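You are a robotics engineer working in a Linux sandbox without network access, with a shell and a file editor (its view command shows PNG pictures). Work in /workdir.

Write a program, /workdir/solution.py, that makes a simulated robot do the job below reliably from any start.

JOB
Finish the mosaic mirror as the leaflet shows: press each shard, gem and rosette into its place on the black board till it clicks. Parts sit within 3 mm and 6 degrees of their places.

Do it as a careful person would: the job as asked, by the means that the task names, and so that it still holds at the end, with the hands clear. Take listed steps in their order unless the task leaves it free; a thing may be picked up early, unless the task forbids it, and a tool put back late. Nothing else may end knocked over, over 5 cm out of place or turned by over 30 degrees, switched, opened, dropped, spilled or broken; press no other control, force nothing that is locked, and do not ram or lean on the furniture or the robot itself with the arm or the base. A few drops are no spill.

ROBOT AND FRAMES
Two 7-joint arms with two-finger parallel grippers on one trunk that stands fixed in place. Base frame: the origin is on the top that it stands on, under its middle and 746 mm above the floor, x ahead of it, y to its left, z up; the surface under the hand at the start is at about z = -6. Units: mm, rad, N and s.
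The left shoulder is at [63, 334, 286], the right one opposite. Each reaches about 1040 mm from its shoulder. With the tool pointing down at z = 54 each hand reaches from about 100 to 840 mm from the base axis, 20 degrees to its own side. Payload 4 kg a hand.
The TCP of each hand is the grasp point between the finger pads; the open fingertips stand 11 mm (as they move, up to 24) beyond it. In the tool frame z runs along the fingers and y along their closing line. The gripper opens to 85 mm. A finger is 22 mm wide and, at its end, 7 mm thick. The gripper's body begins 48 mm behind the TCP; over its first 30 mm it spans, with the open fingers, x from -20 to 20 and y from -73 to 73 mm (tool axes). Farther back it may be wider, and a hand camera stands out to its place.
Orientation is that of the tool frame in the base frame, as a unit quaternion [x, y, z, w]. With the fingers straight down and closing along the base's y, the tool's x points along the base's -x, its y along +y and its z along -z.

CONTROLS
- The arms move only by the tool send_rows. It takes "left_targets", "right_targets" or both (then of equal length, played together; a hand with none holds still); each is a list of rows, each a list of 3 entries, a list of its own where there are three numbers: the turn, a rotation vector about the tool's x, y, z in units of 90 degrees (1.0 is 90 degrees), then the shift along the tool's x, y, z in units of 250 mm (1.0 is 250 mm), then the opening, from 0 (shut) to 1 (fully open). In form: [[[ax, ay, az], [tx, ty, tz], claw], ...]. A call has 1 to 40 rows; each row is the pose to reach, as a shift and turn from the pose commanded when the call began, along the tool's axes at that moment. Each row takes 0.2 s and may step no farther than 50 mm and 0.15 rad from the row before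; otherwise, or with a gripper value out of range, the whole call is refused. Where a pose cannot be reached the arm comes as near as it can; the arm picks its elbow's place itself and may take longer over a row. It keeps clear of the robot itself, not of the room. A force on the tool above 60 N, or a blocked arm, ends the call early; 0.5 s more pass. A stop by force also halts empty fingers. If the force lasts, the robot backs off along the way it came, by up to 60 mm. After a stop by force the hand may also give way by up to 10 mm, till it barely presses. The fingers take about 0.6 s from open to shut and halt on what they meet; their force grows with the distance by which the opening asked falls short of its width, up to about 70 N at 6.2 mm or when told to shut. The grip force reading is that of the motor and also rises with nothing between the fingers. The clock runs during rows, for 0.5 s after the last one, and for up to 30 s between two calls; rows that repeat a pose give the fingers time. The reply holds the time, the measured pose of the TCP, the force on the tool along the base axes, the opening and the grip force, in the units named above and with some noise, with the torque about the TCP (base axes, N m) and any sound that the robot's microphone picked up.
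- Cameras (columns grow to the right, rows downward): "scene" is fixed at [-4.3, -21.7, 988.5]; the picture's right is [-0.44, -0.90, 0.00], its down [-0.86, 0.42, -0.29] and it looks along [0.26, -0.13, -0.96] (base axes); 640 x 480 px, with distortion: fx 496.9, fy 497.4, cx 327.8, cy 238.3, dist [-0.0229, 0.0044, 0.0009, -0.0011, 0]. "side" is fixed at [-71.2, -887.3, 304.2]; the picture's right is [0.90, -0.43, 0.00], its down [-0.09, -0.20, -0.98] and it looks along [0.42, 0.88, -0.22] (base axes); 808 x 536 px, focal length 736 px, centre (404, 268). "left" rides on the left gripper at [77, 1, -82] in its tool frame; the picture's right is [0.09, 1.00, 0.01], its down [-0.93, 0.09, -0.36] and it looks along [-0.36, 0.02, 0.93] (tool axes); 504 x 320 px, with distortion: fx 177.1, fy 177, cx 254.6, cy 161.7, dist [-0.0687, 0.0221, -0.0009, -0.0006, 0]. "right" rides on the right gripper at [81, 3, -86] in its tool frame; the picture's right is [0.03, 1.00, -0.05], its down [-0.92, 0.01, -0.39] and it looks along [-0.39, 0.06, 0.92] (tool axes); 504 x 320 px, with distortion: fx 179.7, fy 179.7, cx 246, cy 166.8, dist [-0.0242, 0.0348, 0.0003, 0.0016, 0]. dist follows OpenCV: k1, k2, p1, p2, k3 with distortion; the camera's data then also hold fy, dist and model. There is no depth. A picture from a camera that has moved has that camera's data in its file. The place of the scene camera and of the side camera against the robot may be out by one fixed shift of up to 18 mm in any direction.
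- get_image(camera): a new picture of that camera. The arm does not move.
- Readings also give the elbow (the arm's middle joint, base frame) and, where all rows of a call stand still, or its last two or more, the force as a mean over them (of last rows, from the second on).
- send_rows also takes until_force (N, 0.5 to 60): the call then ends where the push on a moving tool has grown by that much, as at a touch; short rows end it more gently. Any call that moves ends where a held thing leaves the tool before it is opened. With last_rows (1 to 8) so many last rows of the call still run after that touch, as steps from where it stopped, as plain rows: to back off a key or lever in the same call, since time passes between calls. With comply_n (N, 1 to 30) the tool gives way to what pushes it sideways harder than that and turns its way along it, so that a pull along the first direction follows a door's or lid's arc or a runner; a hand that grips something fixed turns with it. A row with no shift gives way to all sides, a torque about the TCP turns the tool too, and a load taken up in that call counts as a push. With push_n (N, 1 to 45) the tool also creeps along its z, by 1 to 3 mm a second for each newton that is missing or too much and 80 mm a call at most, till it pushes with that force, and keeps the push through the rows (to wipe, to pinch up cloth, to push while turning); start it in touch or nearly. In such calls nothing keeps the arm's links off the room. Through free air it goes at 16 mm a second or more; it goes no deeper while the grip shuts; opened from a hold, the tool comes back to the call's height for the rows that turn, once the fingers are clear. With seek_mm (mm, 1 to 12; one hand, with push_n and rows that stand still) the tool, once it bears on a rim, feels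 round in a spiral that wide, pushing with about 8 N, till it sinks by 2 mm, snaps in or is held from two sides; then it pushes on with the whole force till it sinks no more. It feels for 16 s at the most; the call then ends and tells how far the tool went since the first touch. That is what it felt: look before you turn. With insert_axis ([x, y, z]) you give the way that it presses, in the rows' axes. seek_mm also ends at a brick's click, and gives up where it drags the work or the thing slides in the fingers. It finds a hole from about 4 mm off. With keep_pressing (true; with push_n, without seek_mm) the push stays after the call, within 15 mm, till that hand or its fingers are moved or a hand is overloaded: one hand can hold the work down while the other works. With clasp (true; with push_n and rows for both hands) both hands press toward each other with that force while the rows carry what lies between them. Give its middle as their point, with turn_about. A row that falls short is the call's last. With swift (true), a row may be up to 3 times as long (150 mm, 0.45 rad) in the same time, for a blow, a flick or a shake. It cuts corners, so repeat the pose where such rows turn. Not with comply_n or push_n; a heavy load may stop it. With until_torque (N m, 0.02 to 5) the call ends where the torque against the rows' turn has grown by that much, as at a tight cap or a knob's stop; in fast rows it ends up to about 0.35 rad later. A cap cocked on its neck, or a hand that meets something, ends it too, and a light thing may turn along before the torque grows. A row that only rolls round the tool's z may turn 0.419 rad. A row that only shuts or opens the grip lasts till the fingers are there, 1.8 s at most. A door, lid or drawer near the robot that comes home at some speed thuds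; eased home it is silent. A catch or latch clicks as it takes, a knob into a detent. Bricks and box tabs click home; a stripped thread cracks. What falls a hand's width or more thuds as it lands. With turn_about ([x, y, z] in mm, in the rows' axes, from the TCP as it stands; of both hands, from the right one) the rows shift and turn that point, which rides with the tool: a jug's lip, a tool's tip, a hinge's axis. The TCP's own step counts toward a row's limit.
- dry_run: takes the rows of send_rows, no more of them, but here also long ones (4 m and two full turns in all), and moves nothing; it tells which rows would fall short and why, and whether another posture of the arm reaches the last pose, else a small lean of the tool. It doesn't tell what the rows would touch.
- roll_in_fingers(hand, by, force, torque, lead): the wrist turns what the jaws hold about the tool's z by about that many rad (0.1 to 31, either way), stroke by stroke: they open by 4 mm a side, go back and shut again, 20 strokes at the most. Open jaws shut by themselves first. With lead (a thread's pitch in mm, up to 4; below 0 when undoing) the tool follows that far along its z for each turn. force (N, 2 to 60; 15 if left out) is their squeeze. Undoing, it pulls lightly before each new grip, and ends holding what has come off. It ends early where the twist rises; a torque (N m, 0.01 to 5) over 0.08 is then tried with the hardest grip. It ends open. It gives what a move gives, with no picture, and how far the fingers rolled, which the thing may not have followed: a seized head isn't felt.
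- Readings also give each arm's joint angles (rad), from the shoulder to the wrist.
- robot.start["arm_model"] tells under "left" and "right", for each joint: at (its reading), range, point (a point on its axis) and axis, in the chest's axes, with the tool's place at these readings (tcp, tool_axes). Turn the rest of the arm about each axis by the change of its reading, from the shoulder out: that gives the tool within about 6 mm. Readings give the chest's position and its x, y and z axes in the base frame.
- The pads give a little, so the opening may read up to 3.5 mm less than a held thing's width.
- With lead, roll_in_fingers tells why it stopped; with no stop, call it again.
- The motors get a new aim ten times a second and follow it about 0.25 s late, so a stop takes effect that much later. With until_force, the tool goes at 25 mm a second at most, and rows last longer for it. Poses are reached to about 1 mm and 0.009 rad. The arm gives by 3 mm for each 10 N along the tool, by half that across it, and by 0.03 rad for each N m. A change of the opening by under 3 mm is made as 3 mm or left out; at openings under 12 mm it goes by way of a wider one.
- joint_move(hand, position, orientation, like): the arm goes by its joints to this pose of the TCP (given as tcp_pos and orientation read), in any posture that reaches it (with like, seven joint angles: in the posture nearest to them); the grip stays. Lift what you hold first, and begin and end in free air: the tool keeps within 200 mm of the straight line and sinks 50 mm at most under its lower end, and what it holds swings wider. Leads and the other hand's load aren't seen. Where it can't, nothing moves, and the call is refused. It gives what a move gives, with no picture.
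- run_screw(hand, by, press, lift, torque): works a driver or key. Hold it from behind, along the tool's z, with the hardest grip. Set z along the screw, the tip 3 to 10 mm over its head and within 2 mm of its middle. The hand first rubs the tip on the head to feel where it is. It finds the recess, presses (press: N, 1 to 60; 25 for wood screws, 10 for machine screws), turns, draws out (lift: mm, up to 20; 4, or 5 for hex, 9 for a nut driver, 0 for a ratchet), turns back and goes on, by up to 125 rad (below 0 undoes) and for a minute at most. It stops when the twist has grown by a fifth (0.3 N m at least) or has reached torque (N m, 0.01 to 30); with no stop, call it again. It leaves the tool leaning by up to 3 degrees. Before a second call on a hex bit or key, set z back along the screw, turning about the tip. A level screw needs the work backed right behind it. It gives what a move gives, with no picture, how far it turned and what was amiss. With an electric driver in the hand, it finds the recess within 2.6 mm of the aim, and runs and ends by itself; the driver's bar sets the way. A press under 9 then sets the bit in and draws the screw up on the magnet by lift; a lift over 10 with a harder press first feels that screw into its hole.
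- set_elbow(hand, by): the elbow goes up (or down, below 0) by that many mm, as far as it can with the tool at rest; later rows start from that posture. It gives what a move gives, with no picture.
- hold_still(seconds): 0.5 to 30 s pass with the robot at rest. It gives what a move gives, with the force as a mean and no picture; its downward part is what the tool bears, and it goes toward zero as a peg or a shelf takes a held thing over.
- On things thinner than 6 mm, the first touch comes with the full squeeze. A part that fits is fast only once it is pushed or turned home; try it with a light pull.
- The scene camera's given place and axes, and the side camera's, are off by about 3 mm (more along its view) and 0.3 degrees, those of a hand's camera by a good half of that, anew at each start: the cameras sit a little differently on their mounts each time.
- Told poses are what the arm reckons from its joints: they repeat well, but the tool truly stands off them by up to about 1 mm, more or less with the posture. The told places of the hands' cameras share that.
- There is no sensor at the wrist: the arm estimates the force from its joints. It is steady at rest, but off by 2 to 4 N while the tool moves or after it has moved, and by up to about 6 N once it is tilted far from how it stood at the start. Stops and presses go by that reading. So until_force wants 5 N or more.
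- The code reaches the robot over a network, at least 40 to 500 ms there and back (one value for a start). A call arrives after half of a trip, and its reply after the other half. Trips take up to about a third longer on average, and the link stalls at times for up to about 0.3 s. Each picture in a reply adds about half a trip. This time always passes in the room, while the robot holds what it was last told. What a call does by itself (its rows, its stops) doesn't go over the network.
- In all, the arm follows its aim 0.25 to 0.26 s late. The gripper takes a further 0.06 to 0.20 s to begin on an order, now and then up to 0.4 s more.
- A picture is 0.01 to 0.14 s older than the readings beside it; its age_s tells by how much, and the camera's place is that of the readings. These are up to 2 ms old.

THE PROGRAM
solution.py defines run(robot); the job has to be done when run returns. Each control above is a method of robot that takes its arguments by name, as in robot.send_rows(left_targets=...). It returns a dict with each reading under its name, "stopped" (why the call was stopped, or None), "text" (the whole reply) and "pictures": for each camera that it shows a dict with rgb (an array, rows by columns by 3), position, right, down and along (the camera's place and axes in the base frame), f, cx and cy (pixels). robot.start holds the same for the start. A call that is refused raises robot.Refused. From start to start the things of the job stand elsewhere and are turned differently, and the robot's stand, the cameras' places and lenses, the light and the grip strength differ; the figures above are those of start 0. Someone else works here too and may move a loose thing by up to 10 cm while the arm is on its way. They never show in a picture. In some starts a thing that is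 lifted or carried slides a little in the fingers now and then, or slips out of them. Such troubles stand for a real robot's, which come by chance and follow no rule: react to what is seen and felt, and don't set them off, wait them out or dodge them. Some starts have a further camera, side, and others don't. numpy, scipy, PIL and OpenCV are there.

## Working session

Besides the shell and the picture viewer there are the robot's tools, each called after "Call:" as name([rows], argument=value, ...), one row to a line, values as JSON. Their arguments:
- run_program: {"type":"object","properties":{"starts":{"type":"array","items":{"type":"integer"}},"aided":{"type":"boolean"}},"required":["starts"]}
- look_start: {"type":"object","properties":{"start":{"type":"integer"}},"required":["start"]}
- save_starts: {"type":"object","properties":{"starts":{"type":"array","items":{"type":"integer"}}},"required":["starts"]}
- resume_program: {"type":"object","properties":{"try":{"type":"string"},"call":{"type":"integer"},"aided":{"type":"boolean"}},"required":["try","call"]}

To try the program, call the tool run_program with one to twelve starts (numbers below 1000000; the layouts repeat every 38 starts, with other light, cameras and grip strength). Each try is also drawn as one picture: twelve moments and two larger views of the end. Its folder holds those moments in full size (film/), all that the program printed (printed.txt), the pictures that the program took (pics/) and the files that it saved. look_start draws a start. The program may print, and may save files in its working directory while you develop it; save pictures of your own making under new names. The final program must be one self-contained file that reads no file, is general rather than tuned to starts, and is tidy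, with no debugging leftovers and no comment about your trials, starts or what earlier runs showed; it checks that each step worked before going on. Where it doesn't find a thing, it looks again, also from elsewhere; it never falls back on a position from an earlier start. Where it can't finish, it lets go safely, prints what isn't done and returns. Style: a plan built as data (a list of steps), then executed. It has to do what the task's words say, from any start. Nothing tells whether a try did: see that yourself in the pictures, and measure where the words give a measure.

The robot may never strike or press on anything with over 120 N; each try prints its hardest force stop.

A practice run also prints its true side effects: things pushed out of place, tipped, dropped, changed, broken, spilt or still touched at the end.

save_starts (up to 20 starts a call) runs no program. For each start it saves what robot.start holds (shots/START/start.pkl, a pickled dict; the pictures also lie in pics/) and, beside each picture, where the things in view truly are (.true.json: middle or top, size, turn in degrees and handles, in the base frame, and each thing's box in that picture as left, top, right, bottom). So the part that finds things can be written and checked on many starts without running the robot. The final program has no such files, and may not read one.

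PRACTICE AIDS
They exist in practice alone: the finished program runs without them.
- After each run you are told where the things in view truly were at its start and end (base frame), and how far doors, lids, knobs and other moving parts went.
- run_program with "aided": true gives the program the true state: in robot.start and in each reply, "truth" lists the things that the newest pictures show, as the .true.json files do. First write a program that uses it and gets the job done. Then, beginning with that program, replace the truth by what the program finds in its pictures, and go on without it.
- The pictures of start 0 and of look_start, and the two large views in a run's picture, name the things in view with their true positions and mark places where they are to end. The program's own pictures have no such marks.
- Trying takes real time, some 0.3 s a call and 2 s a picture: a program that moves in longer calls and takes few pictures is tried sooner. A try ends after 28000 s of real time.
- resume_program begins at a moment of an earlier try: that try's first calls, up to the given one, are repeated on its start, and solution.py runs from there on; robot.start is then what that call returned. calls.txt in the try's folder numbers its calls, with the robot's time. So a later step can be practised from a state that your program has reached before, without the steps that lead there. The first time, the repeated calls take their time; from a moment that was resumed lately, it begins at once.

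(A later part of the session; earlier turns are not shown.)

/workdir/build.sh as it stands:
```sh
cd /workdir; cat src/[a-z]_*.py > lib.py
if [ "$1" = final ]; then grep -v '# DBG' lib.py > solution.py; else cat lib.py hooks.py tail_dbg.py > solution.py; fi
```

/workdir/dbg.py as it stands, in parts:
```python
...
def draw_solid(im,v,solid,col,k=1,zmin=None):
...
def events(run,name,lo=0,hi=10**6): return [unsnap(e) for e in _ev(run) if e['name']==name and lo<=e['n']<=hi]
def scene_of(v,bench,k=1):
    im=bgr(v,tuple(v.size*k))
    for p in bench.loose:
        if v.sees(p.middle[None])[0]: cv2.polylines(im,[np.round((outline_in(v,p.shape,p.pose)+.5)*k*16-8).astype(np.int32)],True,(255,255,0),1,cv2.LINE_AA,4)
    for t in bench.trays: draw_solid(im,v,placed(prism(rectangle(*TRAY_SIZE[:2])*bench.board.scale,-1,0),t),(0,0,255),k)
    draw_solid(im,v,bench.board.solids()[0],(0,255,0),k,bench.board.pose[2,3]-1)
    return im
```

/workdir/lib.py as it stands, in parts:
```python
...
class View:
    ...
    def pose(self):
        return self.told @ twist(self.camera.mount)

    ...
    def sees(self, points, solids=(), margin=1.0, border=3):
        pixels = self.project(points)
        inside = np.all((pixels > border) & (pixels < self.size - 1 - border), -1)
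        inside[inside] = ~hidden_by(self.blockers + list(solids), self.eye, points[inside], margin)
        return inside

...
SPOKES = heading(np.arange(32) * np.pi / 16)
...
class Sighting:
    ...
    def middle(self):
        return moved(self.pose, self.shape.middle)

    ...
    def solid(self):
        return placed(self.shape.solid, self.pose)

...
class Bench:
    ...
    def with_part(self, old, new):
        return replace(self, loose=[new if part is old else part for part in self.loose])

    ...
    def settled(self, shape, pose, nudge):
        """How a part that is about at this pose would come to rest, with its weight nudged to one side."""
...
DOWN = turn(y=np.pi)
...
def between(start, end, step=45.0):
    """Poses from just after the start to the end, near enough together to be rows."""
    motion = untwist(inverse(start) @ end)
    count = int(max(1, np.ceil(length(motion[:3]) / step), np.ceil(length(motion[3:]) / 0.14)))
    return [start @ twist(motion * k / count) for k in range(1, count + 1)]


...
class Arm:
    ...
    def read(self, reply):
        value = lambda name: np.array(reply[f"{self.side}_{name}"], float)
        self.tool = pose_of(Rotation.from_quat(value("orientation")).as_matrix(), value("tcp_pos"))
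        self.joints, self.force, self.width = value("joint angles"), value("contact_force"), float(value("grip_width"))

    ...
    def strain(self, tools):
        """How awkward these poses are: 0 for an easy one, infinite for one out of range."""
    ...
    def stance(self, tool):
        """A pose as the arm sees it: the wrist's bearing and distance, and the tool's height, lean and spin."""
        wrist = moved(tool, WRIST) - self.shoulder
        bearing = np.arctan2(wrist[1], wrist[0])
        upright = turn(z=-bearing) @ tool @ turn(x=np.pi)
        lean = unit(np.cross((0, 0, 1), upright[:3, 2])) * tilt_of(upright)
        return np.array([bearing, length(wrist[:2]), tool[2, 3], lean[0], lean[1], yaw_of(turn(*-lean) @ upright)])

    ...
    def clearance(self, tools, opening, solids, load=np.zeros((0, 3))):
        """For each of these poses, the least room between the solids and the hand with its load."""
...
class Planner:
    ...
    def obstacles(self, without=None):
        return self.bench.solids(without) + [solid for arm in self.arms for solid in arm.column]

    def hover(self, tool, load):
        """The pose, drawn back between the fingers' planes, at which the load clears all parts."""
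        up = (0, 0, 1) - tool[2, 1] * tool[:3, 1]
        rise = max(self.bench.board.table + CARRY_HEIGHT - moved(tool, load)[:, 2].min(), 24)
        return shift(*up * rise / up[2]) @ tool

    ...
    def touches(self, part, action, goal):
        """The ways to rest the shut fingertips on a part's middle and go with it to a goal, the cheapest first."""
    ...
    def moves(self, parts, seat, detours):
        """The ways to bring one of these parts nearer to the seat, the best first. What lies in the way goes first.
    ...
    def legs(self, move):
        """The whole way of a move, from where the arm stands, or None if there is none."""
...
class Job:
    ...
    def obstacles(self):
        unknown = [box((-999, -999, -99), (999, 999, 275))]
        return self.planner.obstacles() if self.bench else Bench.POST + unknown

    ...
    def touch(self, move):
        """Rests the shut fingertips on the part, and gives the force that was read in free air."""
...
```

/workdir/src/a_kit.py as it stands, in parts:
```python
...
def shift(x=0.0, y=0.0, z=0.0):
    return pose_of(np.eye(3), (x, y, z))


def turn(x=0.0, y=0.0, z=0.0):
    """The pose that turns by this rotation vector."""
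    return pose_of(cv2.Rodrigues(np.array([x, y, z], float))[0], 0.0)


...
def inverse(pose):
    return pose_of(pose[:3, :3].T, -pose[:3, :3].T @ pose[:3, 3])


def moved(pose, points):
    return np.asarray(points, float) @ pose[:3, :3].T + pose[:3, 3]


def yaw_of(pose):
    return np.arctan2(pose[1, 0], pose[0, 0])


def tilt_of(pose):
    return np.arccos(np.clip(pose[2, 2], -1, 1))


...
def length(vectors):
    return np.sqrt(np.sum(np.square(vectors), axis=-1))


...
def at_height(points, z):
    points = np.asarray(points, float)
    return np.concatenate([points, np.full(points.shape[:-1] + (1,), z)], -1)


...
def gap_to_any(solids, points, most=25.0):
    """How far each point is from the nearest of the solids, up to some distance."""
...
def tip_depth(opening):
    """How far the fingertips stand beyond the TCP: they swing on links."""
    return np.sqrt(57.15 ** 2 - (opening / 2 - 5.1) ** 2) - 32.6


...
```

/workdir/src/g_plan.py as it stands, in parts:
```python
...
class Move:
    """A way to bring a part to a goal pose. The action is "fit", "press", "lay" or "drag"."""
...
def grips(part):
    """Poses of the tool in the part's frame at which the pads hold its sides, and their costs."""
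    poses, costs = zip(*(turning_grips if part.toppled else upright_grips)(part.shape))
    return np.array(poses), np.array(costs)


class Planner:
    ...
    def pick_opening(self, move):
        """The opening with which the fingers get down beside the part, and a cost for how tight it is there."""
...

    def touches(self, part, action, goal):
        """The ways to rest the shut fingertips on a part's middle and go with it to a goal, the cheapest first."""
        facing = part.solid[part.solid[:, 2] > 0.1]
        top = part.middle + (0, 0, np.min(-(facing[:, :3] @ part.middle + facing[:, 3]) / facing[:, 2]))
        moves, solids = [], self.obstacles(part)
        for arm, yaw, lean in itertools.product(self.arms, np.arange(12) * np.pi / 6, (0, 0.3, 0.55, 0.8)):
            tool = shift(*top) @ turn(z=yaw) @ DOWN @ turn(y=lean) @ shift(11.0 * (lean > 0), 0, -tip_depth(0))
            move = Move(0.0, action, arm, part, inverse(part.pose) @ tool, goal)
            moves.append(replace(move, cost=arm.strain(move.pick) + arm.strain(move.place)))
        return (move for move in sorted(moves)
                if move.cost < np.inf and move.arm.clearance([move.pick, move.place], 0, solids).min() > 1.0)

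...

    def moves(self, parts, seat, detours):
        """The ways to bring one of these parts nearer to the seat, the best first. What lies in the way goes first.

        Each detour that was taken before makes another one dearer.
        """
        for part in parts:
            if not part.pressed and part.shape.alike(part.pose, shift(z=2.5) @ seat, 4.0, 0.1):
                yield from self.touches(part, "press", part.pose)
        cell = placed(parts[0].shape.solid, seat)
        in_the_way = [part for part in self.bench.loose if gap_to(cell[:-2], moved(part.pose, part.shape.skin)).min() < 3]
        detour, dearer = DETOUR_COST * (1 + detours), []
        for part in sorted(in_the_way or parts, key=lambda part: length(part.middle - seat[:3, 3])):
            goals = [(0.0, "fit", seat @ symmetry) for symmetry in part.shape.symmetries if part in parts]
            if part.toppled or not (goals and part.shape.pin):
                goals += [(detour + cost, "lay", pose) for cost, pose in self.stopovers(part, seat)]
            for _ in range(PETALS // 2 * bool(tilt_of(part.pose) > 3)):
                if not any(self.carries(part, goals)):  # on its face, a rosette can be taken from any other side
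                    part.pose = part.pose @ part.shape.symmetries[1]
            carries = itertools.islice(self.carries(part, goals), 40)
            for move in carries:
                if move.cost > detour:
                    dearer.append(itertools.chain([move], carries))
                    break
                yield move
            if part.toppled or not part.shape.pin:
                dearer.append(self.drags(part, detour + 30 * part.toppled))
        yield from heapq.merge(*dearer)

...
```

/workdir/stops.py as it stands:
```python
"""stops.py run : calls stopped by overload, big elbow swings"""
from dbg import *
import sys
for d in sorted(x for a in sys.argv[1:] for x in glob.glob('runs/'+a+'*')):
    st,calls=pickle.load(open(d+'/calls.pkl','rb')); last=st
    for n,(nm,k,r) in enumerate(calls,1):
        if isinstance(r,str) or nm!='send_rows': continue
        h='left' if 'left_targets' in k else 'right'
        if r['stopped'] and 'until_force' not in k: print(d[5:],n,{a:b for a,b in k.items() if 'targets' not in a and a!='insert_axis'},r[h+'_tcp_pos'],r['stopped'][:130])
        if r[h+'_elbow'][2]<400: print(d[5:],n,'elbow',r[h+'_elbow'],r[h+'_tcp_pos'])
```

```bash
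cd /workdir && cat src/a_kit.py
```

```text
"""Finishes the mosaic mirror: finds the board and the parts, then presses each part home in the leaflet's order.

Lengths are in mm and angles in rad. A pose is a 4 x 4 matrix. A solid is a convex body, given by its planes:
rows [nx, ny, nz, d] with n . x + d <= 0 inside.
"""
import heapq
import itertools
import re
from contextlib import suppress
from dataclasses import dataclass, field, replace

import cv2
import numpy as np
from scipy.optimize import linear_sum_assignment, linprog
from scipy.spatial.transform import Rotation

# ---------------------------------------------------------------- the kit, at its nominal size

# The board's frame lies on its face, in the middle of the mirror, with y toward the hanger.
SHARDS = {
    "yellow": [(-21.8, 55.9), (21.6, 55.9), (43.3, 86.7), (38.1, 91.9), (-38.1, 91.9), (-46.6, 83.3)],
    "blue": [(24.7, 54.4), (54.1, 24.9), (78.7, 51.2), (45.7, 84.2)],
    "red": [(55.9, 21.9), (55.9, -21.7), (84.6, -45.3), (91.9, -38.1), (91.9, 38.1), (81.1, 48.9)],
    "green": [(54.3, -24.8), (24.0, -55.1), (19.9, -91.9), (38.1, -91.9), (82.2, -47.7)],
    "purple": [(20.5, -55.9), (-21.1, -55.9), (-28.4, -91.9), (16.5, -91.9)],
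    "orange": [(-24.3, -54.8), (-55.0, -24.1), (-91.9, -23.8), (-91.9, -38.1), (-38.1, -91.9), (-31.8, -91.9)],
    "teal": [(-55.9, -20.7), (-55.9, 20.5), (-91.9, 15.7), (-91.9, -20.4)],
    "pink": [(-55.1, 24.0), (-24.8, 54.2), (-49.0, 80.9), (-91.9, 38.1), (-91.9, 19.1)],
}
GEM = [(-11.6, -17), (11.6, -17), (25.2, -8.7), (25.2, 8.7), (11.6, 17), (-11.6, 17), (-25.2, 8.7), (-25.2, -8.7)]
ROSETTE_PROFILE = [(11.8, 0.0), (12.7, 1.0), (12.7, 10.0), (11.0, 12.8), (6.5, 14.5)]
ROSETTE_TILTS = (0.0, 0.77, np.pi / 2, np.pi)  # out of a hole: on its pin, on pin and rim, on its side, on its face
PETALS, PIN_RADIUS, PIN_LENGTH = 12, 3.7, 8.4
PART_HEIGHT, BEVEL, CHAMFER = 16.0, 1.8, 2.0
BOARD_SIZE = (306.0, 208.0, 14.0)
TRAY_SIZE = (292.0, 233.3, 12.4)
MIRROR_APOTHEM, MIRROR_HEIGHT = 55.2, 4.9
RING_APOTHEM, RIM_HEIGHT, RIM_GAP = 93.6, 3.5, 1.7
GEM_X, HOLE_X, HOLE_Y, HOLE_RADIUS = 126.0, 126.0, 77.0, 4.4
HUES = {"red": 0, "orange": 26, "yellow": 56, "green": 112, "teal": 180, "blue": 232, "purple": 270,
        "pink": 340, "rosette": 44}


# ---------------------------------------------------------------- geometry

def pose_of(rotation, position):
    pose = np.eye(4)
    pose[:3, :3], pose[:3, 3] = rotation, position
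    return pose


def shift(x=0.0, y=0.0, z=0.0):
    return pose_of(np.eye(3), (x, y, z))


def turn(x=0.0, y=0.0, z=0.0):
    """The pose that turns by this rotation vector."""
    return pose_of(cv2.Rodrigues(np.array([x, y, z], float))[0], 0.0)


def twist(motion):
    """The pose for a shift and a rotation vector."""
    return shift(*motion[:3]) @ turn(*motion[3:])


def untwist(pose):
    return np.concatenate([pose[:3, 3], Rotation.from_matrix(pose[:3, :3]).as_rotvec()])


def inverse(pose):
    return pose_of(pose[:3, :3].T, -pose[:3, :3].T @ pose[:3, 3])


def moved(pose, points):
    return np.asarray(points, float) @ pose[:3, :3].T + pose[:3, 3]


def yaw_of(pose):
    return np.arctan2(pose[1, 0], pose[0, 0])


def tilt_of(pose):
    return np.arccos(np.clip(pose[2, 2], -1, 1))


def level_axes(pose):
    """The frame that has this pose's y axis, and whose z axis points up as far as it can."""
    x = unit(np.cross(pose[:3, 1], (0, 0, 1)))
    return pose_of(np.column_stack([x, pose[:3, 1], np.cross(x, pose[:3, 1])]), pose[:3, 3])


def wrapped(angle):
    return (angle + np.pi) % (2 * np.pi) - np.pi


def length(vectors):
    return np.sqrt(np.sum(np.square(vectors), axis=-1))


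def unit(vectors):
    return vectors / np.maximum(length(vectors), 1e-9)[..., None]


def heading(angles):
    return np.stack([np.cos(angles), np.sin(angles)], -1)


def at_height(points, z):
    points = np.asarray(points, float)
    return np.concatenate([points, np.full(points.shape[:-1] + (1,), z)], -1)


def polygon(apothem, corners):
    return heading((np.arange(corners) + 0.5) * 2 * np.pi / corners) * apothem / np.cos(np.pi / corners)


def rectangle(size_x, size_y):
    return np.array([(-1, -1), (1, -1), (1, 1), (-1, 1)]) * (size_x / 2, size_y / 2)


def side_normals(outline):
    """The outward normals of a counter-clockwise outline."""
    return unit(np.roll(outline, -1, 0) - outline)[:, ::-1] * (1, -1)


def grown(outline, by):
    after = side_normals(outline)
    before = np.roll(after, 1, 0)
    return outline + by * (before + after) / (1 + np.sum(before * after, 1))[:, None]


def sides(outline):
    return list(zip(outline, np.roll(outline, -1, 0)))


def along_lines(lines, spacing, margin=0.0):
    """Points spread along line segments, and the segments' directions there."""
    points, directions = [], []
    for a, b in lines:
        span = length(b - a)
        count = max(1, int(round((span - 2 * margin) / spacing)))
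        steps = margin + (np.arange(count) + 0.5) / count * (span - 2 * margin)
        points.append(a + steps[:, None] * (b - a) / span)
        directions.append(np.tile((b - a) / span, (count, 1)))
    return np.concatenate(points), np.concatenate(directions)


def prism(outline, low, high):
    normals = side_normals(outline)
    walls = np.column_stack([normals, np.zeros(len(normals)), -np.sum(normals * outline, 1)])
    return np.vstack([walls, (0, 0, -1, low), (0, 0, 1, -high)])


def box(low, high):
    return np.vstack([np.column_stack([-np.eye(3), low]), np.column_stack([np.eye(3), np.negative(high)])])


def placed(solid, pose):
    return solid @ inverse(pose)


def gap_to(solid, points):
    """About how far points are from a solid; negative inside."""
    return np.max(points @ solid[:, :3].T + solid[:, 3], axis=-1)


def gap_to_any(solids, points, most=25.0):
    """How far each point is from the nearest of the solids, up to some distance."""
    flat = points.reshape(-1, 3).T
    gaps = np.full(flat.shape[1], most)
    low, high = flat.min(1), flat.max(1)
    for solid in solids:
        if np.max(np.minimum(solid[:, :3] * low, solid[:, :3] * high).sum(1) + solid[:, 3]) < most:
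            near = np.flatnonzero(solid[-1, :3] @ flat + solid[-1, 3] < most)
            gaps[near] = np.minimum(gaps[near], np.max(solid[:, :3] @ flat[:, near] + solid[:, 3:], axis=0))
    return gaps.reshape(points.shape[:-1])


def hidden_by(solids, eye, points, margin):
    """Which points have one of the solids, grown by the margin, between them and the eye."""
    hidden = np.zeros(points.shape[:-1], bool)
    for solid in solids:
        start = solid[:, :3] @ eye + solid[:, 3] - margin
        rate = (points - eye) @ solid[:, :3].T
        rate[rate == 0] = 1e-9
        crossing = -start / rate
        hidden |= np.where(rate < 0, crossing, 0).max(-1) < np.where(rate > 0, crossing, 1).min(-1)
    return hidden


class Shape:
    """A kind of part. Its frame lies on its underside; the fingers close along y."""

    def __init__(self, kind, scale):
        self.kind, self.scale = kind, scale
        if kind == "rosette":
            rings = [(polygon(radius, 32), z) for radius, z in ROSETTE_PROFILE]
            seats = [shift(x, y) for y in (HOLE_Y, -HOLE_Y) for x in (-HOLE_X, HOLE_X)]
            folds = PETALS
        else:
            if kind == "gem":
                outline, folds = np.array(GEM), 2
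                seats = [shift(x) @ turn(z=np.pi / 2) for x in (-GEM_X, GEM_X)]
            else:
                cell, folds = np.array(SHARDS[kind]), 1
                inner = cell[1] - cell[0]
                angle = round(np.arctan2(inner[1], inner[0]) / (np.pi / 4)) * np.pi / 4
                seats = [shift(*cell[:2].mean(0)) @ turn(z=angle) @ shift(y=18.0)]
                outline = moved(inverse(seats[0]), at_height(cell, 0))[:, :2]
            rings = [(grown(outline, -CHAMFER), 0.0), (outline, CHAMFER), (outline, PART_HEIGHT - BEVEL),
                     (grown(outline, -BEVEL), PART_HEIGHT)]
        self.seats = [pose_of(seat[:3, :3], seat[:3, 3] * scale) for seat in seats]
        self.symmetries = [turn(z=2 * np.pi * k / folds) for k in range(folds)]
        self.rings = np.array([at_height(ring, z) for ring, z in rings]) * scale
        self.vertices = self.rings.reshape(-1, 3)
        self.outline = self.rings[1, :, :2]
        self.width = np.ptp(self.outline[:, 1])
        self.wall, self.height = self.rings[2, 0, 2], self.rings[-1, 0, 2]
        moments = cv2.moments(self.outline.astype(np.float32))
        self.middle = np.array([moments["m10"] / moments["m00"], moments["m01"] / moments["m00"], self.height / 2])
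        self.radius = length(self.outline).max()
        self.solid = prism(self.outline, 0, self.height)
        self.pin = PIN_LENGTH * scale if kind == "rosette" else 0.0
        self.pin_vertices = np.vstack([at_height(polygon(PIN_RADIUS * scale, 12), z) for z in (0, -self.pin)])
        self.pin_solid = prism(polygon(PIN_RADIUS * scale, 12), -self.pin, 0)
        more = self.pin_vertices if self.pin else along_lines(sides(self.rings[0]) + sides(self.rings[-1]), 3.0)[0]
        self.skin = np.vstack([self.vertices, more])
        tilts = [turn(y=tilt) for tilt in (ROSETTE_TILTS if self.pin else [0.0])]
        self.rests = [shift(z=-moved(tilt, self.skin)[:, 2].min()) @ tilt for tilt in tilts]

    def alike(self, pose, other, distance, angle):
        """Whether two poses of this part are the same, within a distance and an angle."""
        off = inverse(pose) @ other
        likeness = max(np.trace((off @ symmetry)[:3, :3]) for symmetry in self.symmetries)
        return length(off[:3, 3]) < distance and likeness > 1 + 2 * np.cos(angle)

    def creases(self, eye):
        """The edges between two faces that both look at the eye, which is given in the part's frame."""
        if self.pin:
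            return []
        foot, shoulder, top = self.rings[1:]
        outward = at_height(side_normals(self.outline), 0)
        wall = np.sum(outward * unit(eye - shoulder), 1) > 0.2
        bevel = np.sum(unit(outward + (0, 0, 1)) * unit(eye - shoulder), 1) > 0.5
        upward = unit(eye - self.middle)[2]
        lines = []
        for i in range(len(foot)):
            j = (i + 1) % len(foot)
            options = [(wall[i] and wall[j], foot[j], shoulder[j]), (wall[i] and bevel[i], shoulder[i], shoulder[j]),
                       (bevel[i] and upward > 0.2, top[i], top[j]), (wall[i] and upward < -0.2, foot[i], foot[j])]
            lines += [(a, b) for seen, a, b in options if seen]
        return lines


# ---------------------------------------------------------------- the hand's shape

FULL_OPENING = 85.0


def tip_depth(opening):
    """How far the fingertips stand beyond the TCP: they swing on links."""
    return np.sqrt(57.15 ** 2 - (opening / 2 - 5.1) ** 2) - 32.6


def gripper_boxes(opening):
    """Four boxes for the fingertips, four for the links and two for the palm: (low, high) in the tool's frame."""
    half, tip = opening / 2, tip_depth(opening)
    one_side = [((-11, half, tip - 38), (11, half + 7.5, tip)),
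                ((-8, half + 7, tip - 40), (8, half + 14, tip - 12)),
                ((-14, half, tip - 52), (14, half + 28, tip - 38)),
                ((-20, 0.7 * half, -78), (20, half + 33, tip - 50))]
    fingers = [((x0, a, z0), (x1, b, z1)) for (x0, y0, z0), (x1, y1, z1) in one_side for a, b in ((y0, y1), (-y1, -y0))]
    return fingers + [((-20, -67, -110), (20, 67, -48)), ((-38, -43, -150), (38, 43, -70))]
```

```bash
cd /workdir && cat brief.py && python brief.py 017 | cut -c1-200 | head -80; python stops.py 017
```

```text
import sys,re,glob
for pat in sys.argv[1:]:
  for d in sorted(glob.glob('runs/'+pat+'*')):
    out=''
    for l in open(d+'/log.txt'):
        n,t=l.rstrip().split(' ',1); nums=re.findall(r'-?\d+\.?\d*',t)
        if t.startswith('=='): w=t.split(); out+=f"\n{n}{w[1][:4]} {w[2]} {w[3][0]} ({float(nums[0]):.0f},{float(nums[1]):.0f},{float(nums[2]):.0f}) "+' '.join(x for x in w[-4:] if not x.endswith('0.00'))
        elif t.startswith('held'): out+=f" |h{nums[0]} {nums[1]},{nums[3]},{float(nums[5]):.0f}"
        elif t.startswith(('contact','sought')): out+=f" {t[:2]}{nums[0]},{nums[1]},{nums[2]}"
        elif t.startswith('heard'): out+=' '+t.split()[1].upper()+(f"{float(nums[-1]):.0f}" if nums else '')
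        elif t.startswith('seated'): out+=f" |s{nums[0]} {nums[1]},{nums[2]},{nums[3]}"
        elif t.startswith('dry'): out+='.'
        else: out+='\n'+n+t[:140]
    print(d,out)
runs/017_start44 
[73]teal fit r (142,-474,13) s0.80 lean0.38 c5.1 |h0.63 -0.1,-0.,0 co0.,0.7,2.2 SNAP44 |s0.83 0.6,-0.1,-0.1
[99]pink fit l (372,124,13) s0.85 c1.0 |h0.64 0.2,-0.,0 co-0.,0.5,2.1 SNAP38 |s0.78 -0.2,-0.1,-0.
[124]yell drag l (182,38,1) s0.86 c5.8
[137]yell fit l (169,52,1) s0.87 c1.0 |h0.61 0.2,-0.,-0 co-0.2,0.7,2.2 SNAP38 |s0.68 1.5,0.7,1.3
[165]blue fit r (337,-455,13) s0.77 lean0.38 c5.6 |h0.59 0.1,-1.,0 co0.,-0.5,1.1 SNAP48 |s0.81 -0.6,0.1,-0.2
[192]red fit l (247,160,13) s0.74 c1.6 |h0.6 0.2,-2.3,0 co-0.1,0.1,-0.1 SNAP41 |s0.61 0.,0.5,0.5
[220]gree fit r (229,-498,13) s0.77 c3.7 |h0.59 -0.1,0.7,0 co0.,-0.2,2.1 SNAP30 |s0.89 -0.5,0.2,0.1
[246]purp fit l (334,-7,13) s0.81 c0.7 |h0.73 -0.,-0.,-0 co0.,0.2,2.2 SNAP43 |s0.89 -0.6,-0.1,0.2
[274]oran fit r (154,-406,13) s0.65 lean0.57 c9.3 |h0.47 -0.1,-0.,0 co-0.1,0.5,1.8 SNAP42 |s0.49 -0.1,0.5,-0.3
[300]gem fit l (423,50,13) s0.88 c0.7 |h0.5 -0.1,-0.,-0 co-0.4,-0.4,2.6 SNAP38 |s0.79 -0.6,0.1,-0.2
[327]gem fit r (260,-375,13) s0.79 lean0.19 c2.4 |h0.58 0.1,0.,0 co0.1,0.1,2. SNAP46 |s0.62 -0.1,-0.4,-0.1
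[351]rose fit r (349,-403,12) s0.84 c0.3 |h0.51 0.,-1.,-0 SNAP2 co-0.2,0.7,-0.3 |s0.62 -0.3,0.5,-0.
[376]rose fit l (435,-23,12) s0.87 c0.3 |h0.76 0.,-0.,-0 SNAP-1 co-0.2,-0.9,1.3 |s0.76 0.1,0.6,-0.
[398]rose fit l (462,123,12) s0.86 c0.4 |h0.64 0.1,-0.,-0 SNAP-0 co0.4,-0.5,0.8 |s0.8 -0.1,-0.3,-0.
[422]rose fit r (320,-549,12) s0.85 c0.5 |h0.44 0.6,-0.,0 co-0.4,-0.1,9.9 SNAP1 so1.4,1.5,1.9 |s0.65 0.6,0.7,0.
[441]The mosaic mirror is finished.
[441]cpu 47 s
runs/017_start56 
[56]find the board and the parts: the board is not where it seemed to be
[125]teal fit r (241,-371,17) s0.82 lean0.19 c5.8 |h0.68 -0.3,-0.,0 co0.1,-0.1,2.1 SNAP42 |s0.92 0.1,0.2,0.6
[149]pink fit r (301,302,17) s0.90 c1.3 |h0.63 -0.3,-0.,-0 co-0.1,0.2,3. SNAP22 |s0.59 -0.8,1.4,-1.
[172]yell fit r (141,220,6) s0.86 c0.9 |h0.57 -0.,-1.1,0 co-0.4,0.4,0.6 SNAP21 |s0.66 0.8,1.5,-0.5
[198]blue fit l (369,-191,17) s0.91 c0.9 |h0.68 0.3,-0.,0 co-0.2,-0.4,1.7 SNAP21 |s0.92 -0.4,0.2,0.5
[213]press in the red shard: there is no way to take the part
[243]press in the red shard: there is no way to take the part
[272]press in the red shard: there is no way to take the part
[302]press in the red shard: there is no way to take the part
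[332]press in the red shard: there is no way to take the part
[361]press in the red shard: there is no way to take the part
[391]press in the red shard: there is no way to take the part
[420]press in the red shard: there is no way to take the part
[420]Not done: press in the red shard; press in the green shard; press in the purple shard; press in the orange shard; press in gem 1; press in g
[420]cpu 157 s
runs/017_start57 
[73]teal fit r (187,-570,19) s0.87 c1.8 |h0.71 -0.2,-0.,-0 SNAP-2 co0.3,0.1,0.5 |s0.92 0.2,0.1,0.2
[98]pink fit l (379,72,19) s0.88 c0.7 |h0.66 0.1,0.,0 co0.3,-0.3,1.8 SNAP16 |s0.77 1.,0.4,0.1
[124]yell fit r (277,-1,19) s0.91 c0.8 |h0.57 1.1,0.,0 co0.1,0.1,2.3 SNAP43 |s0.74 -1.,0.2,-1.1
[148]blue fit r (373,-28,19) s0.89 c0.9 |h0.73 0.2,0.,-0 SNAP-2 co-0.5,0.4,0.4 |s0.88 0.4,0.6,-0.1
[170]red drag r (281,160,15) s0.81 tilt0.20 lean0.20 c7.0
[183]red fit r (246,176,12) s0.78 tilt0.27 lean0.38 c5.6 |h0.44 0.,0.,-0 co-0.8,0.1,3. SNAP19 |s0.72 -1.,0.7,-0.7
[206]gree lay r (271,-562,19) s0.80 c5.8
[227]gree fit l (355,-35,19) s0.83 c0.8 |h0.66 0.1,-0.,0 co-0.3,0.3,2.7 SNAP15 |s0.87 0.4,0.2,0.1
[253]purp fit r (288,-491,19) s0.89 lean0.19 c4.8 |h0.62 0.1,-0.,-0 SNAP-4 co0.7,0.2,0.6 |s0.87 -0.6,0.,-0.5
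[275]oran fit r (89,-458,7) s0.65 lean0.57 c8.7 |h0.58 -0.,0.,-0 SNAP-3 co0.4,-0.1,0.8 |s0.5 -0.,-0.2,1.1
[299]gem fit l (493,-37,19) s0.93 c0.6 |h0.45 -0.,0.,-0 co-0.1,0.2,1.6 SNAP42 |s0.91 -0.3,0.1,0.1
[327]gem fit r (366,-550,19) s0.82 lean0.19 c1.9 |h0.61 -0.1,-0.9,-0 co-0.2,0.3,1.3 SNAP44 |s0.61 -0.2,0.5,0.7
[351]rose fit r (450,-74,18) s0.88 c0.3 |h0.74 0.1,-0.,0 co0.3,-0.1,1.7 SNAP40 |s0.67 -0.1,0.4,-0.
[375]rose fit r (382,-468,18) s0.84 c0.3 |h0.47 0.,0.,0 co0.2,-0.3,2.3 SNAP43 |s0.68 0.3,0.,0.
[401]rose fit l (475,72,18) s0.85 c0.4 |h0.52 0.1,-0.,-0 co-0.2,-0.6,1.9 SNAP35 |s0.76 0.,-0.1,-0.
[428]rose fit r (357,-614,18) s0.84 lean0.38 c4.8 |h0.71 0.1,-0.,0 co-0.8,-0.8,1.8 SNAP29 |s0.8 0.4,1.,-0.
[447]The mosaic mirror is finished.
[447]cpu 56 s
runs/017_start70 
[73]teal fit r (152,-532,19) s0.90 lean0.19 c2.8 |h0.77 0.1,0.,0 co-0.,0.2,2.2 SNAP30 |s0.91 0.3,-0.2,0.1
[97]pink fit r (240,-562,19) s0.93 c1.0 |h0.59 -0.1,0.,-0 co-0.2,0.5,1.9 SNAP24 |s0.7 -0.9,-0.,-0.4
[122]yell fit l (208,45,19) s0.90 c0.8 |h0.63 0.1,0.,0 co0.3,-0.1,1.7 SNAP31 |s0.53 0.8,0.9,0.2
[148]blue fit r (298,-413,19) s0.84 c1.6 |h0.77 -0.1,-0.,0 co0.1,0.4,2.3 SNAP31 |s0.98 0.4,0.3,0.2
[171]red fit r (197,168,14) s0.81 tilt0.18 lean0.19 c2.0 |h0.63 0.1,-1.,0 co-0.4,0.,1.6 SNAP50 |s0.78 -1.4,0.8,-0.9
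[198]gree fit l (375,101,19) s0.85 c2.6 |h0.65 0.,-0.,-0 co-0.4,0.6,2.1 SNAP15 |s0.88 0.4,0.1,0.2
[221]purp fit l (368,-22,19) s0.85 c0.8 |h0.56 -0.1,-0.,-0 co0.,-0.1,1.8 SNAP36 |s0.91 0.5,0.6,0.2
[248]oran lay r (71,-474,14) s0.66 tilt0.18 lean0.76 c10.4
[269]oran fit l (150,-104,6) s0.88 c0.9 |h0.58 -0.,-1.,-0 co0.,0.1,1.3 SNAP19 |s0.74 0.1,0.9,-0.1
[292]gem fit l (476,47,19) s0.86 c0.6 |h0.56 -0.,0.,-0 co-0.4,0.1,2.1 SNAP19 |s0.66 -0.8,0.1,0.6
[318]gem fit r (367,-536,19) s0.92 lean0.19 c2.6 |h0.63 -0.,-0.,-0 co0.5,0.,2.2 SNAP30 |s0.79 -0.6,-0.4,0.1
[344]rose fit l (440,-41,18) s0.79 c0.3 |h0.67 -0.,0.,-0 SNAP1 co-0.2,0.7,0.7 |s0.7 0.3,-0.1,-0.
[368]rose fit r (356,-434,18) s0.86 c0.3 |h0.63 0.1,-0.,0 SNAP0 co0.,-0.6,0.4 |s0.75 0.3,0.,-0.
[392]rose fit l (468,112,18) s0.84 c0.4 |h0.59 -0.,-0.,0 SNAP-0 co0.4,-0.8,0.7 |s0.66 0.3,-0.9,0.
[417]rose fit r (326,-586,18) s0.86 lean0.57 c7.9 |h0.61 2.1,-0.,0 co0.2,0.1,10. SNAP2 so4.2,1.8,2. |s0.7 0.4,0.9,-0.
[435]The mosaic mirror is finished.
[435]cpu 43 s
runs/017_start71 
[73]teal fit r (266,-408,12) s0.77 lean0.19 c3.1 |h0.65 -0.2,0.,-0 co-0.1,-0.3,2.4 SNAP38 |s0.85 -0.5,-0.2,0.3
[97]pink fit r (388,-413,12) s0.88 c1.0 |h0.5 -0.1,0.,-0 co-0.2,0.2,2.2 SNAP43 |s0.57 0.5,-0.,-0.7
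[121]yell fit r (181,117,0) s0.73 c4.7
[126]press in the yellow shard: the right arm did not get there: stopped in row 4 (right hand): the held thing left the tool; the commanded pose 
[164]yell drag r (184,117,0) s0.75 c5.8
[177]yell fit r (166,124,0) s0.75 c0.8 |h0.48 1.6,0.,0 co-0.3,0.1,2.3 SNAP40 |s0.61 1.5,0.8,-0.8
[201]blue fit r (478,-366,12) s0.81 c0.9 |h0.6 0.1,-1.7,0 co0.1,0.3,0.3 SNAP42 |s0.76 0.7,0.3,-0.3
[225]red fit r (196,264,8) s0.58 tilt0.32 lean0.38 c8.0 |h0.56 0.1,0.,-0 co-0.4,-0.1,1.6 SNAP21 |s0.59 -0.7,0.7,-0.1
017_start44 433 {'push_n': 12, 'seek_mm': 4} [192.1, -65.0, 34.8] stopped in row 2 (right hand): it sank and bears again, or is held from two sides; the commanded pose is now the measured one
017_start70 428 {'push_n': 12, 'seek_mm': 4} [197.3, -324.1, 42.5] stopped in row 2 (right hand): it sank and bears again, or is held from two sides; the commanded pose is now the measured one
017_start71 126 {} [179.2, 117.3, 64.5] stopped in row 4 (right hand): the held thing left the tool; the commanded pose is now the measured one
```

```bash
cd /workdir && cat > t31.py <<'EOF'
from dbg import *
import sys
E=events('017_start56','moves'); e=E[-1]
B=e['args'][0]['bench']; arms=e['args'][0]['arms']; parts=e['args'][1]
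print(len(E),[ (x['n'],x['args'][1][0].shape.kind) for x in E])
p=[q for q in B.loose if q.shape.kind=='red'][0]
print(p.middle,np.degrees(yaw_of(p.pose)),tilt_of(p.pose),p.score, arms[0].shoulder)
L=events('017_start56','locate')[-1]
vs=L['args'][1]; print(len(vs))
v=vs[0]; im=scene_of(v,B,2)
for so in B.fixtures: draw_solid(im,v,so,(0,255,0),2,B.board.table)
near=sorted([w for w in vs[1:] if w.sees(p.middle[None])[0]],key=lambda w:length(w.eye-p.middle))[0]
im2=scene_of(near,B,2)
for so in B.fixtures[:3]: draw_solid(im2,near,so,(0,255,0),2,B.board.table)
cv2.imwrite('v/o.png',np.hstack([cv2.resize(im,(800,600)),cv2.resize(im2,(945,600))]))
EOF
python t31.py
```

```text
20 [(117, 'teal'), (124, 'teal'), (124, 'teal'), (141, 'pink'), (148, 'pink'), (148, 'pink'), (164, 'yellow'), (171, 'yellow'), (171, 'yellow'), (187, 'blue'), (197, 'blue'), (197, 'blue'), (213, 'red'), (243, 'red'), (272, 'red'), (302, 'red'), (332, 'red'), (361, 'red'), (391, 'red'), (420, 'red')]
[182.03 393.14   6.08] -129.97280904472495 8.024520884654679e-08 0.810166407955947 [ 59.97 330.21 285.8 ]
9
```

View /workdir/v/o.png

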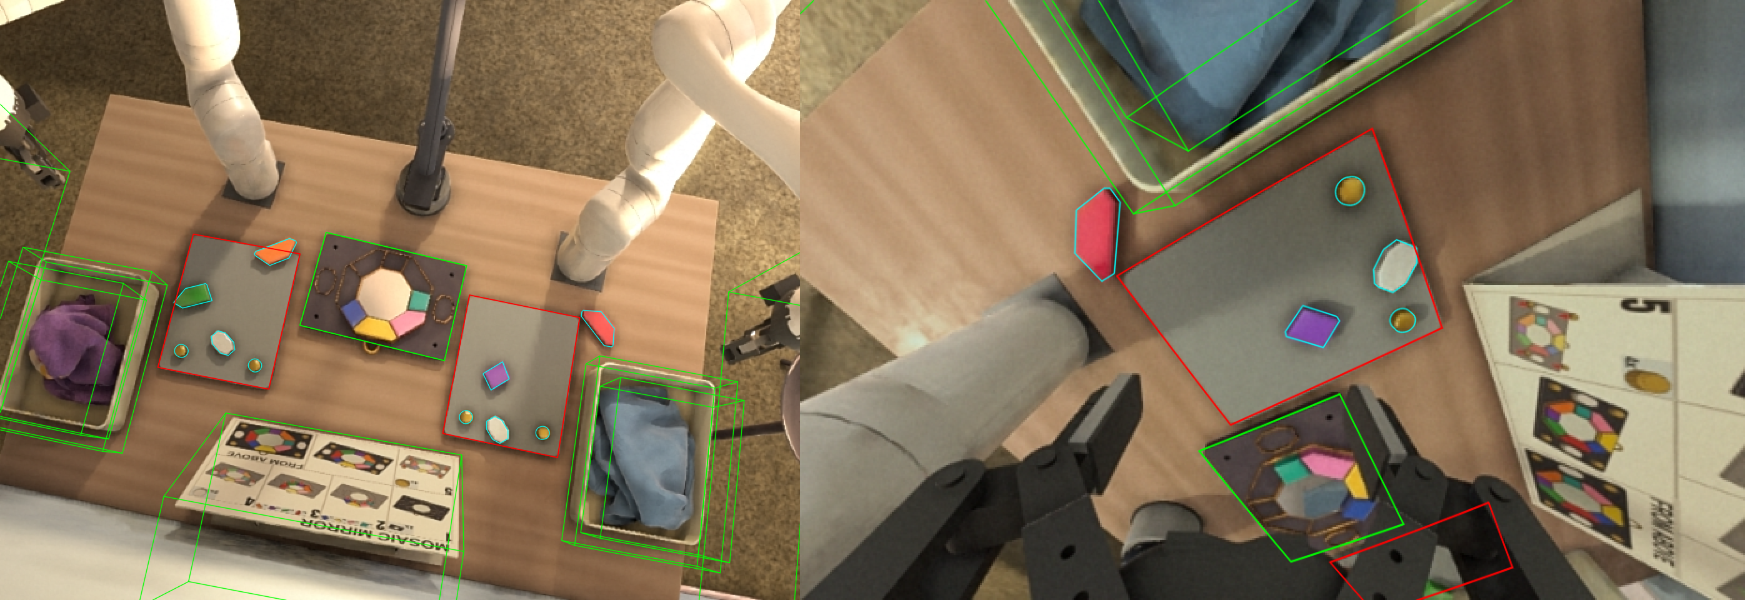

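```bash
cd /workdir && cat > t32.py <<'EOF'
from dbg import *
import sys,time
E=events('017_start56','moves'); e=E[-1]
B=e['args'][0]['bench']; arms=e['args'][0]['arms']
p=[q for q in B.loose if q.shape.kind=='red'][0]
pl=Planner(B,arms); seat=B.board.pose@p.shape.seats[0]
print([a.parked for a in arms])
t=time.time()
for m in pl.touches(p,'drag',p.pose): print('touch',m.arm.side,round(m.cost,1),m.arm.stance(m.pick),m.arm.clearance(m.pick,0,pl.obstacles(p)), m.arm.clearance(pl.hover(m.pick,m.load),0,pl.obstacles(p)),bool(pl.legs(m)))
print(time.time()-t)
for m in itertools.islice(pl.moves([p],seat,0),30):
    print(m.action,m.arm.side,round(m.cost,1),m.arm.stance(m.pick),m.goal[:2,3],bool(pl.legs(m)))
print(time.time()-t)
EOF
python t32.py; grep -n "dry" runs/017_start56/log.txt | tail -5 | cut -c1-250
```

```text
[True, True]
touch right 3.9 [  1.29 707.24  39.9    0.29  -0.07   1.33] [4.31] [21.] True
0.11501550674438477
0.8135900497436523
```

```bash
cd /workdir && cat rep.py t12.py; grep -n "SPOKES =" src/*; python - <<'EOF'
import re
s=open('src/g_plan.py').read()
a=s.index('    def touches(self'); b=s.index('    def moves(self')
new='''    def touches(self, part):
        """The ways to rest the shut fingertips on a part's middle, the cheapest first."""
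        facing = part.solid[part.solid[:, 2] > 0.1]
        top = part.middle + (0, 0, np.min(-(facing[:, :3] @ part.middle + facing[:, 3]) / facing[:, 2]))
        leans = [(0, 0)] + [(x * by, y * by) for x, y in ((0, 1), (0, -1), (1, 0), (-1, 0)) for by in (0.25, 0.4, 0.55, 0.7, 0.85)]
        tools = np.array([shift(*top) @ turn(z=k * np.pi / 12) @ DOWN @ turn(x, y)
                          @ shift(11 * np.sign(y), -7.5 * np.sign(x), -tip_depth(0)) for k in range(24) for x, y in leans])
        moves, solids = [], self.obstacles(part)
        for arm in self.arms:
            costs = arm.strain(tools) + 6 * np.abs(tools[:, 2, 1]) + 4 * np.maximum(-tools[:, 2, 0], 0)
            moves += [Move(cost, "press", arm, part, inverse(part.pose) @ tool, part.pose) for cost, tool in zip(costs, tools)
                      if cost < np.inf and arm.clearance(tool, 0, solids)[0] > 1.0]
        return sorted(moves)

    def trouble_taking(self, part, poses, costs):
        """About what the best of these grips costs where the part lies."""
        table = np.array([costs + arm.strain(part.pose @ poses) for arm in self.arms])
        order, best = np.argsort(table, None), np.inf
        for a, k in zip(*np.unravel_index([*order[:6], *order[6:90:5]], table.shape)):
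            if table[a, k] < best:
                best = min(best, table[a, k] + self.pick_opening(Move(0.0, "lay", self.arms[a], part, poses[k], part.pose))[1])
        return best

    def drags(self, part, detour):
        """The ways to drag a part that the fingers can't get round to where they can, the cheapest first."""
        poses, costs = grips(part)
        solids, skin, touches, moves = self.obstacles(part), moved(part.pose, part.shape.skin), self.touches(part)[:150], []
        for distance, direction in itertools.product((20, 40, 65, 95, 130), SPOKES[::2]):
            way = skin + at_height(np.linspace(0, distance, 10)[:, None, None] * direction, 2.0)
            gaps, there = gap_to_any(solids, way).min(1), replace(part, pose=shift(*distance * direction) @ part.pose)
            if gaps.min() < min(gaps[0], 1.0) - 0.5 or there.middle[0] < 60:
                continue
            sunk = abs(self.bench.settled(part.shape, there.pose, 6 * direction)[2, 3] - there.pose[2, 3])
            after = Planner(self.bench.with_part(part, there), self.arms)
            cost = detour + distance / 40 + sunk / 4 + after.trouble_taking(there, poses, costs)
            moves += [replace(touch, cost=cost + (touch.cost + touch.arm.strain(there.pose @ touch.grip)) / 2,
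                              action="drag", goal=there.pose) for touch in touches if cost < np.inf]
        for move in sorted(moves):
            if move.cost < np.inf and move.arm.clearance(between(move.pick, move.place, 15.0), 0, solids).min() > 1.0:
                yield move

'''
s=s[:a]+new+s[b:]
s=s.replace('yield from self.touches(part, "press", part.pose)','yield from self.touches(part)[:40]')
s=s.replace('dearer.append(self.drags(part, detour + 30 * part.toppled))','dearer.append(itertools.islice(self.drags(part, detour + 30 * part.toppled), 60))')
open('src/g_plan.py','w').write(s)
EOF
sh build.sh; sed -i "s/pl.touches(p,'drag',p.pose)/pl.touches(p)/" t32.py; python t32.py
```

```text
def rep(fn,*pairs):
    s=open(fn).read()
    for a,b in zip(pairs[::2],pairs[1::2]):
        assert s.count(a)==1,(fn,s.count(a),a)
        s=s.replace(a,b)
    open(fn,'w').write(s)
from dbg import *; from tr import *
import sys,time
D=pickle.load(open('benches.pkl','rb'))
for s in map(int,sys.argv[1:]):
    st=start(s); B=D[s]; t0=time.time()
    class R: start=st
    arms=[Arm(R,h,[]) for h in('left','right')]
    def park(a): a.aim=a.from_stance([a.outward*.7,262,450,0,0,0]); a.joints=a.joints_along(np.array([-.7,-.12,0,1.51,0,1.75,0]),[a.aim])
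    for a in arms: park(a)
    pl=Planner(B,arms); o=[]
    for k,i in [(k,0) for k in 'teal pink yellow blue red green purple orange gem'.split()]+[('gem',1)]+[('rosette',i) for i in range(4)]:
        sh=B.shapes[k]
        for att in range(4):
            parts=[p for p in B.loose if p.shape is sh]
            if not parts: break
            m=None
            for n,mv in enumerate(pl.moves(parts,B.board.pose@sh.seats[i],att)):
                L=pl.legs(mv)
                if L:
                    L=L[0]+L[1]+between(mv.place,pl.hover(mv.place,mv.load)); q=mv.arm.joints_along(mv.arm.joints,L)
                    if q is not None: m=mv; break
            if m is None: o.append(f'!!NONE {k} {parts[0].middle.round()}'); B.loose.remove(parts[0]); break
            for a in arms:
                if a is not m.arm: park(a)
            m.arm.aim,m.arm.joints=L[-1],q
            lean=np.arccos(-m.grip[2,2])
            if m.action!='fit' or lean>.25 or n>2 or m.opening<sh.width+6: o.append(f'{k}:{m.action}/{m.arm.side[0]} l{lean:.1f} n{n} c{m.cost:.0f}'+(' tight' if 0<m.opening<sh.width+6 else ''))
            if m.action=='fit': B.loose.remove(m.part); B.board.seated.append((sh,sh.seats[i])); break
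            m.part.pose=B.settled(m.part.shape,m.goal,np.zeros(2))
    print(s,f'{time.time()-t0:.0f}s','; '.join(o),flush=True)
src/c_parts.py:5:SPOKES = heading(np.arange(32) * np.pi / 16)
[True, True]
touch right 0.9 [  1.32 626.14  40.1    0.19  -0.35   0.51] [2.47] [10.31] True
touch right 1.5 [  1.25 551.97  39.1    0.39  -0.58   0.59] [1.55] [10.54] True
touch right 1.8 [  1.21 521.61  37.73   0.5   -0.69   0.62] [2.17] [10.11] True
touch right 2.0 [  1.31 711.26  39.7    0.24  -0.06   1.31] [7.92] [18.2] True
touch right 2.3 [  1.36 665.39  38.83   0.11  -0.22  -1.09] [7.45] [9.94] True
touch right 2.5 [  1.33 676.8   38.83   0.17  -0.18  -0.81] [1.18] [17.45] True
touch right 2.9 [  1.31 692.22  38.83   0.22  -0.13  -0.53] [2.33] [17.45] True
touch right 3.0 [  1.31 711.26  39.7    0.24  -0.06  -1.83] [7.92] [21.] True
touch right 3.2 [  1.28 643.08  38.73   0.29  -0.27  -0.76] [1.85] [21.] True
touch right 3.2 [  1.32 623.32  38.73   0.2   -0.35  -1.06] [7.18] [21.] True
touch right 3.3 [  1.37 612.12  38.73   0.08  -0.39  -1.37] [6.14] [7.23] True
touch right 3.3 [  1.3  710.39  38.83   0.24  -0.06  -0.26] [7.37] [13.36] True
touch right 3.9 [  1.32 626.14  40.1    0.19  -0.35  -2.63] [2.47] [10.31] True
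touch left 4.0 [ -0.75 252.88  37.73   0.45   0.72   2.58] [2.17] [10.11] True
touch right 4.2 [  1.24 699.78  38.73   0.39  -0.08  -0.19] [1.85] [6.86] True
touch left 4.2 [  0.25 249.98  40.1    0.1    0.39   2.89] [5.55] [21.] True
touch right 4.3 [  1.28 584.49  38.07   0.29  -0.47  -1.02] [11.07] [21.] True
touch left 4.4 [  0.62 254.14  40.1   -0.07   0.39  -2.98] [3.07] [17.78] True
touch right 4.4 [  1.35 568.09  38.07   0.12  -0.54  -1.35] [14.67] [21.] True
touch left 4.5 [  0.38 255.73  40.1    0.05   0.4    3.03] [5.02] [21.] True
touch left 4.6 [  0.94 279.59  38.07  -0.2    0.51   1.94] [13.41] [11.91] True
touch left 4.7 [  0.5  257.12  40.1   -0.01   0.4   -3.12] [7.22] [17.94] True
touch left 5.0 [ -0.08 268.47  38.07   0.24   0.5   -2.02] [2.39] [6.29] True
touch right 5.1 [  1.25 669.37  38.73   0.36  -0.18   2.67] [12.8] [16.75] True
touch right 5.2 [  1.23 613.02  38.07   0.42  -0.36   2.44] [2.02] [21.] True
touch left 5.2 [  1.08 261.29  38.07  -0.26   0.49   2.06] [6.17] [1.34] True
touch right 5.3 [  1.25 551.97  39.1    0.39  -0.58  -2.56] [1.55] [10.54] True
touch right 5.3 [  1.17 587.17  36.85   0.56  -0.42  -0.65] [2.25] [21.] True
touch right 5.4 [  1.24 549.74  36.85   0.39  -0.58  -0.98] [12.05] [21.] True
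touch right 5.4 [  1.34 527.9   36.85   0.16  -0.68  -1.34] [14.67] [21.] True
touch left 5.5 [ -0.31 283.16  36.85   0.32   0.62  -2.05] [6.92] [16.01] True
touch right 5.6 [  1.3  710.39  38.83   0.24  -0.06   2.88] [7.37] [13.36] True
touch left 5.7 [ -0.75 252.88  37.73   0.45   0.72  -0.56] [2.17] [10.11] True
touch right 5.9 [  1.21 521.61  37.73   0.5   -0.69  -2.52] [2.17] [10.11] True
touch right 6.1 [  1.19 650.32  38.07   0.51  -0.22   2.74] [4.36] [17.51] True
touch right 6.3 [  1.21 519.74  35.1    0.5   -0.69  -0.94] [2.33] [21.] True
touch left 6.3 [ -0.48 255.75  36.85   0.38   0.59   1.  ] [3.62] [21.] True
touch right 6.3 [  1.32 492.44  35.1    0.21  -0.82  -1.32] [2.33] [21.] True
touch right 6.4 [  1.45 488.96  35.1   -0.12  -0.84  -1.71] [2.33] [7.79] True
touch right 6.4 [  1.17 587.17  36.85   0.56  -0.42   2.49] [12.98] [21.] True
touch left 6.4 [ -0.36 316.    35.1    0.35   0.77  -2.  ] [1.57] [18.11] True
touch left 6.4 [ -0.55 287.25  35.1    0.41   0.75  -2.07] [2.33] [21.] True
touch left 6.4 [ -0.48 255.75  36.85   0.38   0.59  -2.14] [14.55] [21.] True
touch right 6.7 [  1.24 699.78  38.73   0.39  -0.08   2.95] [5.54] [6.86] True
touch left 7.2 [ -0.75 254.84  35.1    0.45   0.72   1.02] [2.33] [21.] True
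touch right 7.3 [  1.13 635.17  36.85   0.66  -0.24   2.8 ] [6.92] [16.01] True
touch right 7.5 [  1.12 565.78  35.1    0.7   -0.48   2.54] [2.33] [21.] True
touch right 7.8 [  1.17 692.65  38.07   0.55  -0.07   3.01] [2.39] [6.29] True
touch right 8.4 [  1.08 623.72  35.1    0.81  -0.24   2.85] [1.57] [18.11] True
1.8362431526184082
drag right 11.5 [  1.25 551.97  39.1    0.39  -0.58   0.59] [143.6  481.08] True
drag right 11.6 [  1.28 643.08  38.73   0.29  -0.27  -0.76] [134.   439.27] True
drag right 12.1 [  1.31 692.22  38.83   0.22  -0.13  -0.53] [139.96 393.31] True
drag right 12.1 [  1.28 643.08  38.73   0.29  -0.27  -0.76] [139.96 393.31] True
drag right 12.5 [  1.3  710.39  38.83   0.24  -0.06  -0.26] [139.96 393.31] True
drag right 12.9 [  1.24 699.78  38.73   0.39  -0.08  -0.19] [139.96 393.31] True
drag left 13.4 [  0.94 279.59  38.07  -0.2    0.51   1.94] [139.96 393.31] True
drag left 13.6 [  0.25 249.98  40.1    0.1    0.39   2.89] [143.6  481.08] True
drag right 13.7 [  1.24 699.78  38.73   0.39  -0.08  -0.19] [ 92.19 429.67] True
drag left 13.7 [  0.38 255.73  40.1    0.05   0.4    3.03] [143.6  481.08] True
drag right 13.7 [  1.25 551.97  39.1    0.39  -0.58   0.59] [130.21 513.42] True
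drag left 13.8 [  0.62 254.14  40.1   -0.07   0.39  -2.98] [134.   439.27] True
drag left 13.9 [  0.5  257.12  40.1   -0.01   0.4   -3.12] [143.6  481.08] True
drag right 14.1 [  1.21 519.74  35.1    0.5   -0.69  -0.94] [139.96 393.31] True
drag left 14.1 [  0.62 254.14  40.1   -0.07   0.39  -2.98] [112.78 460.49] True
drag left 14.2 [ -0.36 316.    35.1    0.35   0.77  -2.  ] [139.96 393.31] True
drag right 14.2 [  1.25 551.97  39.1    0.39  -0.58  -2.56] [143.6  481.08] True
drag right 14.6 [  1.24 699.78  38.73   0.39  -0.08  -0.19] [119.91 418.19] True
drag left 15.2 [  0.62 254.14  40.1   -0.07   0.39  -2.98] [ 88.04 485.23] True
drag right 15.3 [  1.13 635.17  36.85   0.66  -0.24   2.8 ] [139.96 393.31] True
drag left 15.3 [  0.5  257.12  40.1   -0.01   0.4   -3.12] [ 88.04 485.23] True
drag left 15.4 [  0.25 249.98  40.1    0.1    0.39   2.89] [155.08 453.36] True
drag left 15.4 [  0.25 249.98  40.1    0.1    0.39   2.89] [130.21 513.42] True
drag left 15.5 [  0.38 255.73  40.1    0.05   0.4    3.03] [155.08 453.36] True
drag left 15.6 [  0.38 255.73  40.1    0.05   0.4    3.03] [130.21 513.42] True
drag left 15.7 [  0.5  257.12  40.1   -0.01   0.4   -3.12] [155.08 453.36] True
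drag left 15.9 [  0.5  257.12  40.1   -0.01   0.4   -3.12] [130.21 513.42] True
drag right 16.0 [  1.17 692.65  38.07   0.55  -0.07   3.01] [139.96 393.31] True
drag right 16.1 [  1.08 623.72  35.1    0.81  -0.24   2.85] [139.96 393.31] True
drag right 16.5 [  1.25 551.97  39.1    0.39  -0.58  -2.56] [130.21 513.42] True
4.198961019515991
```

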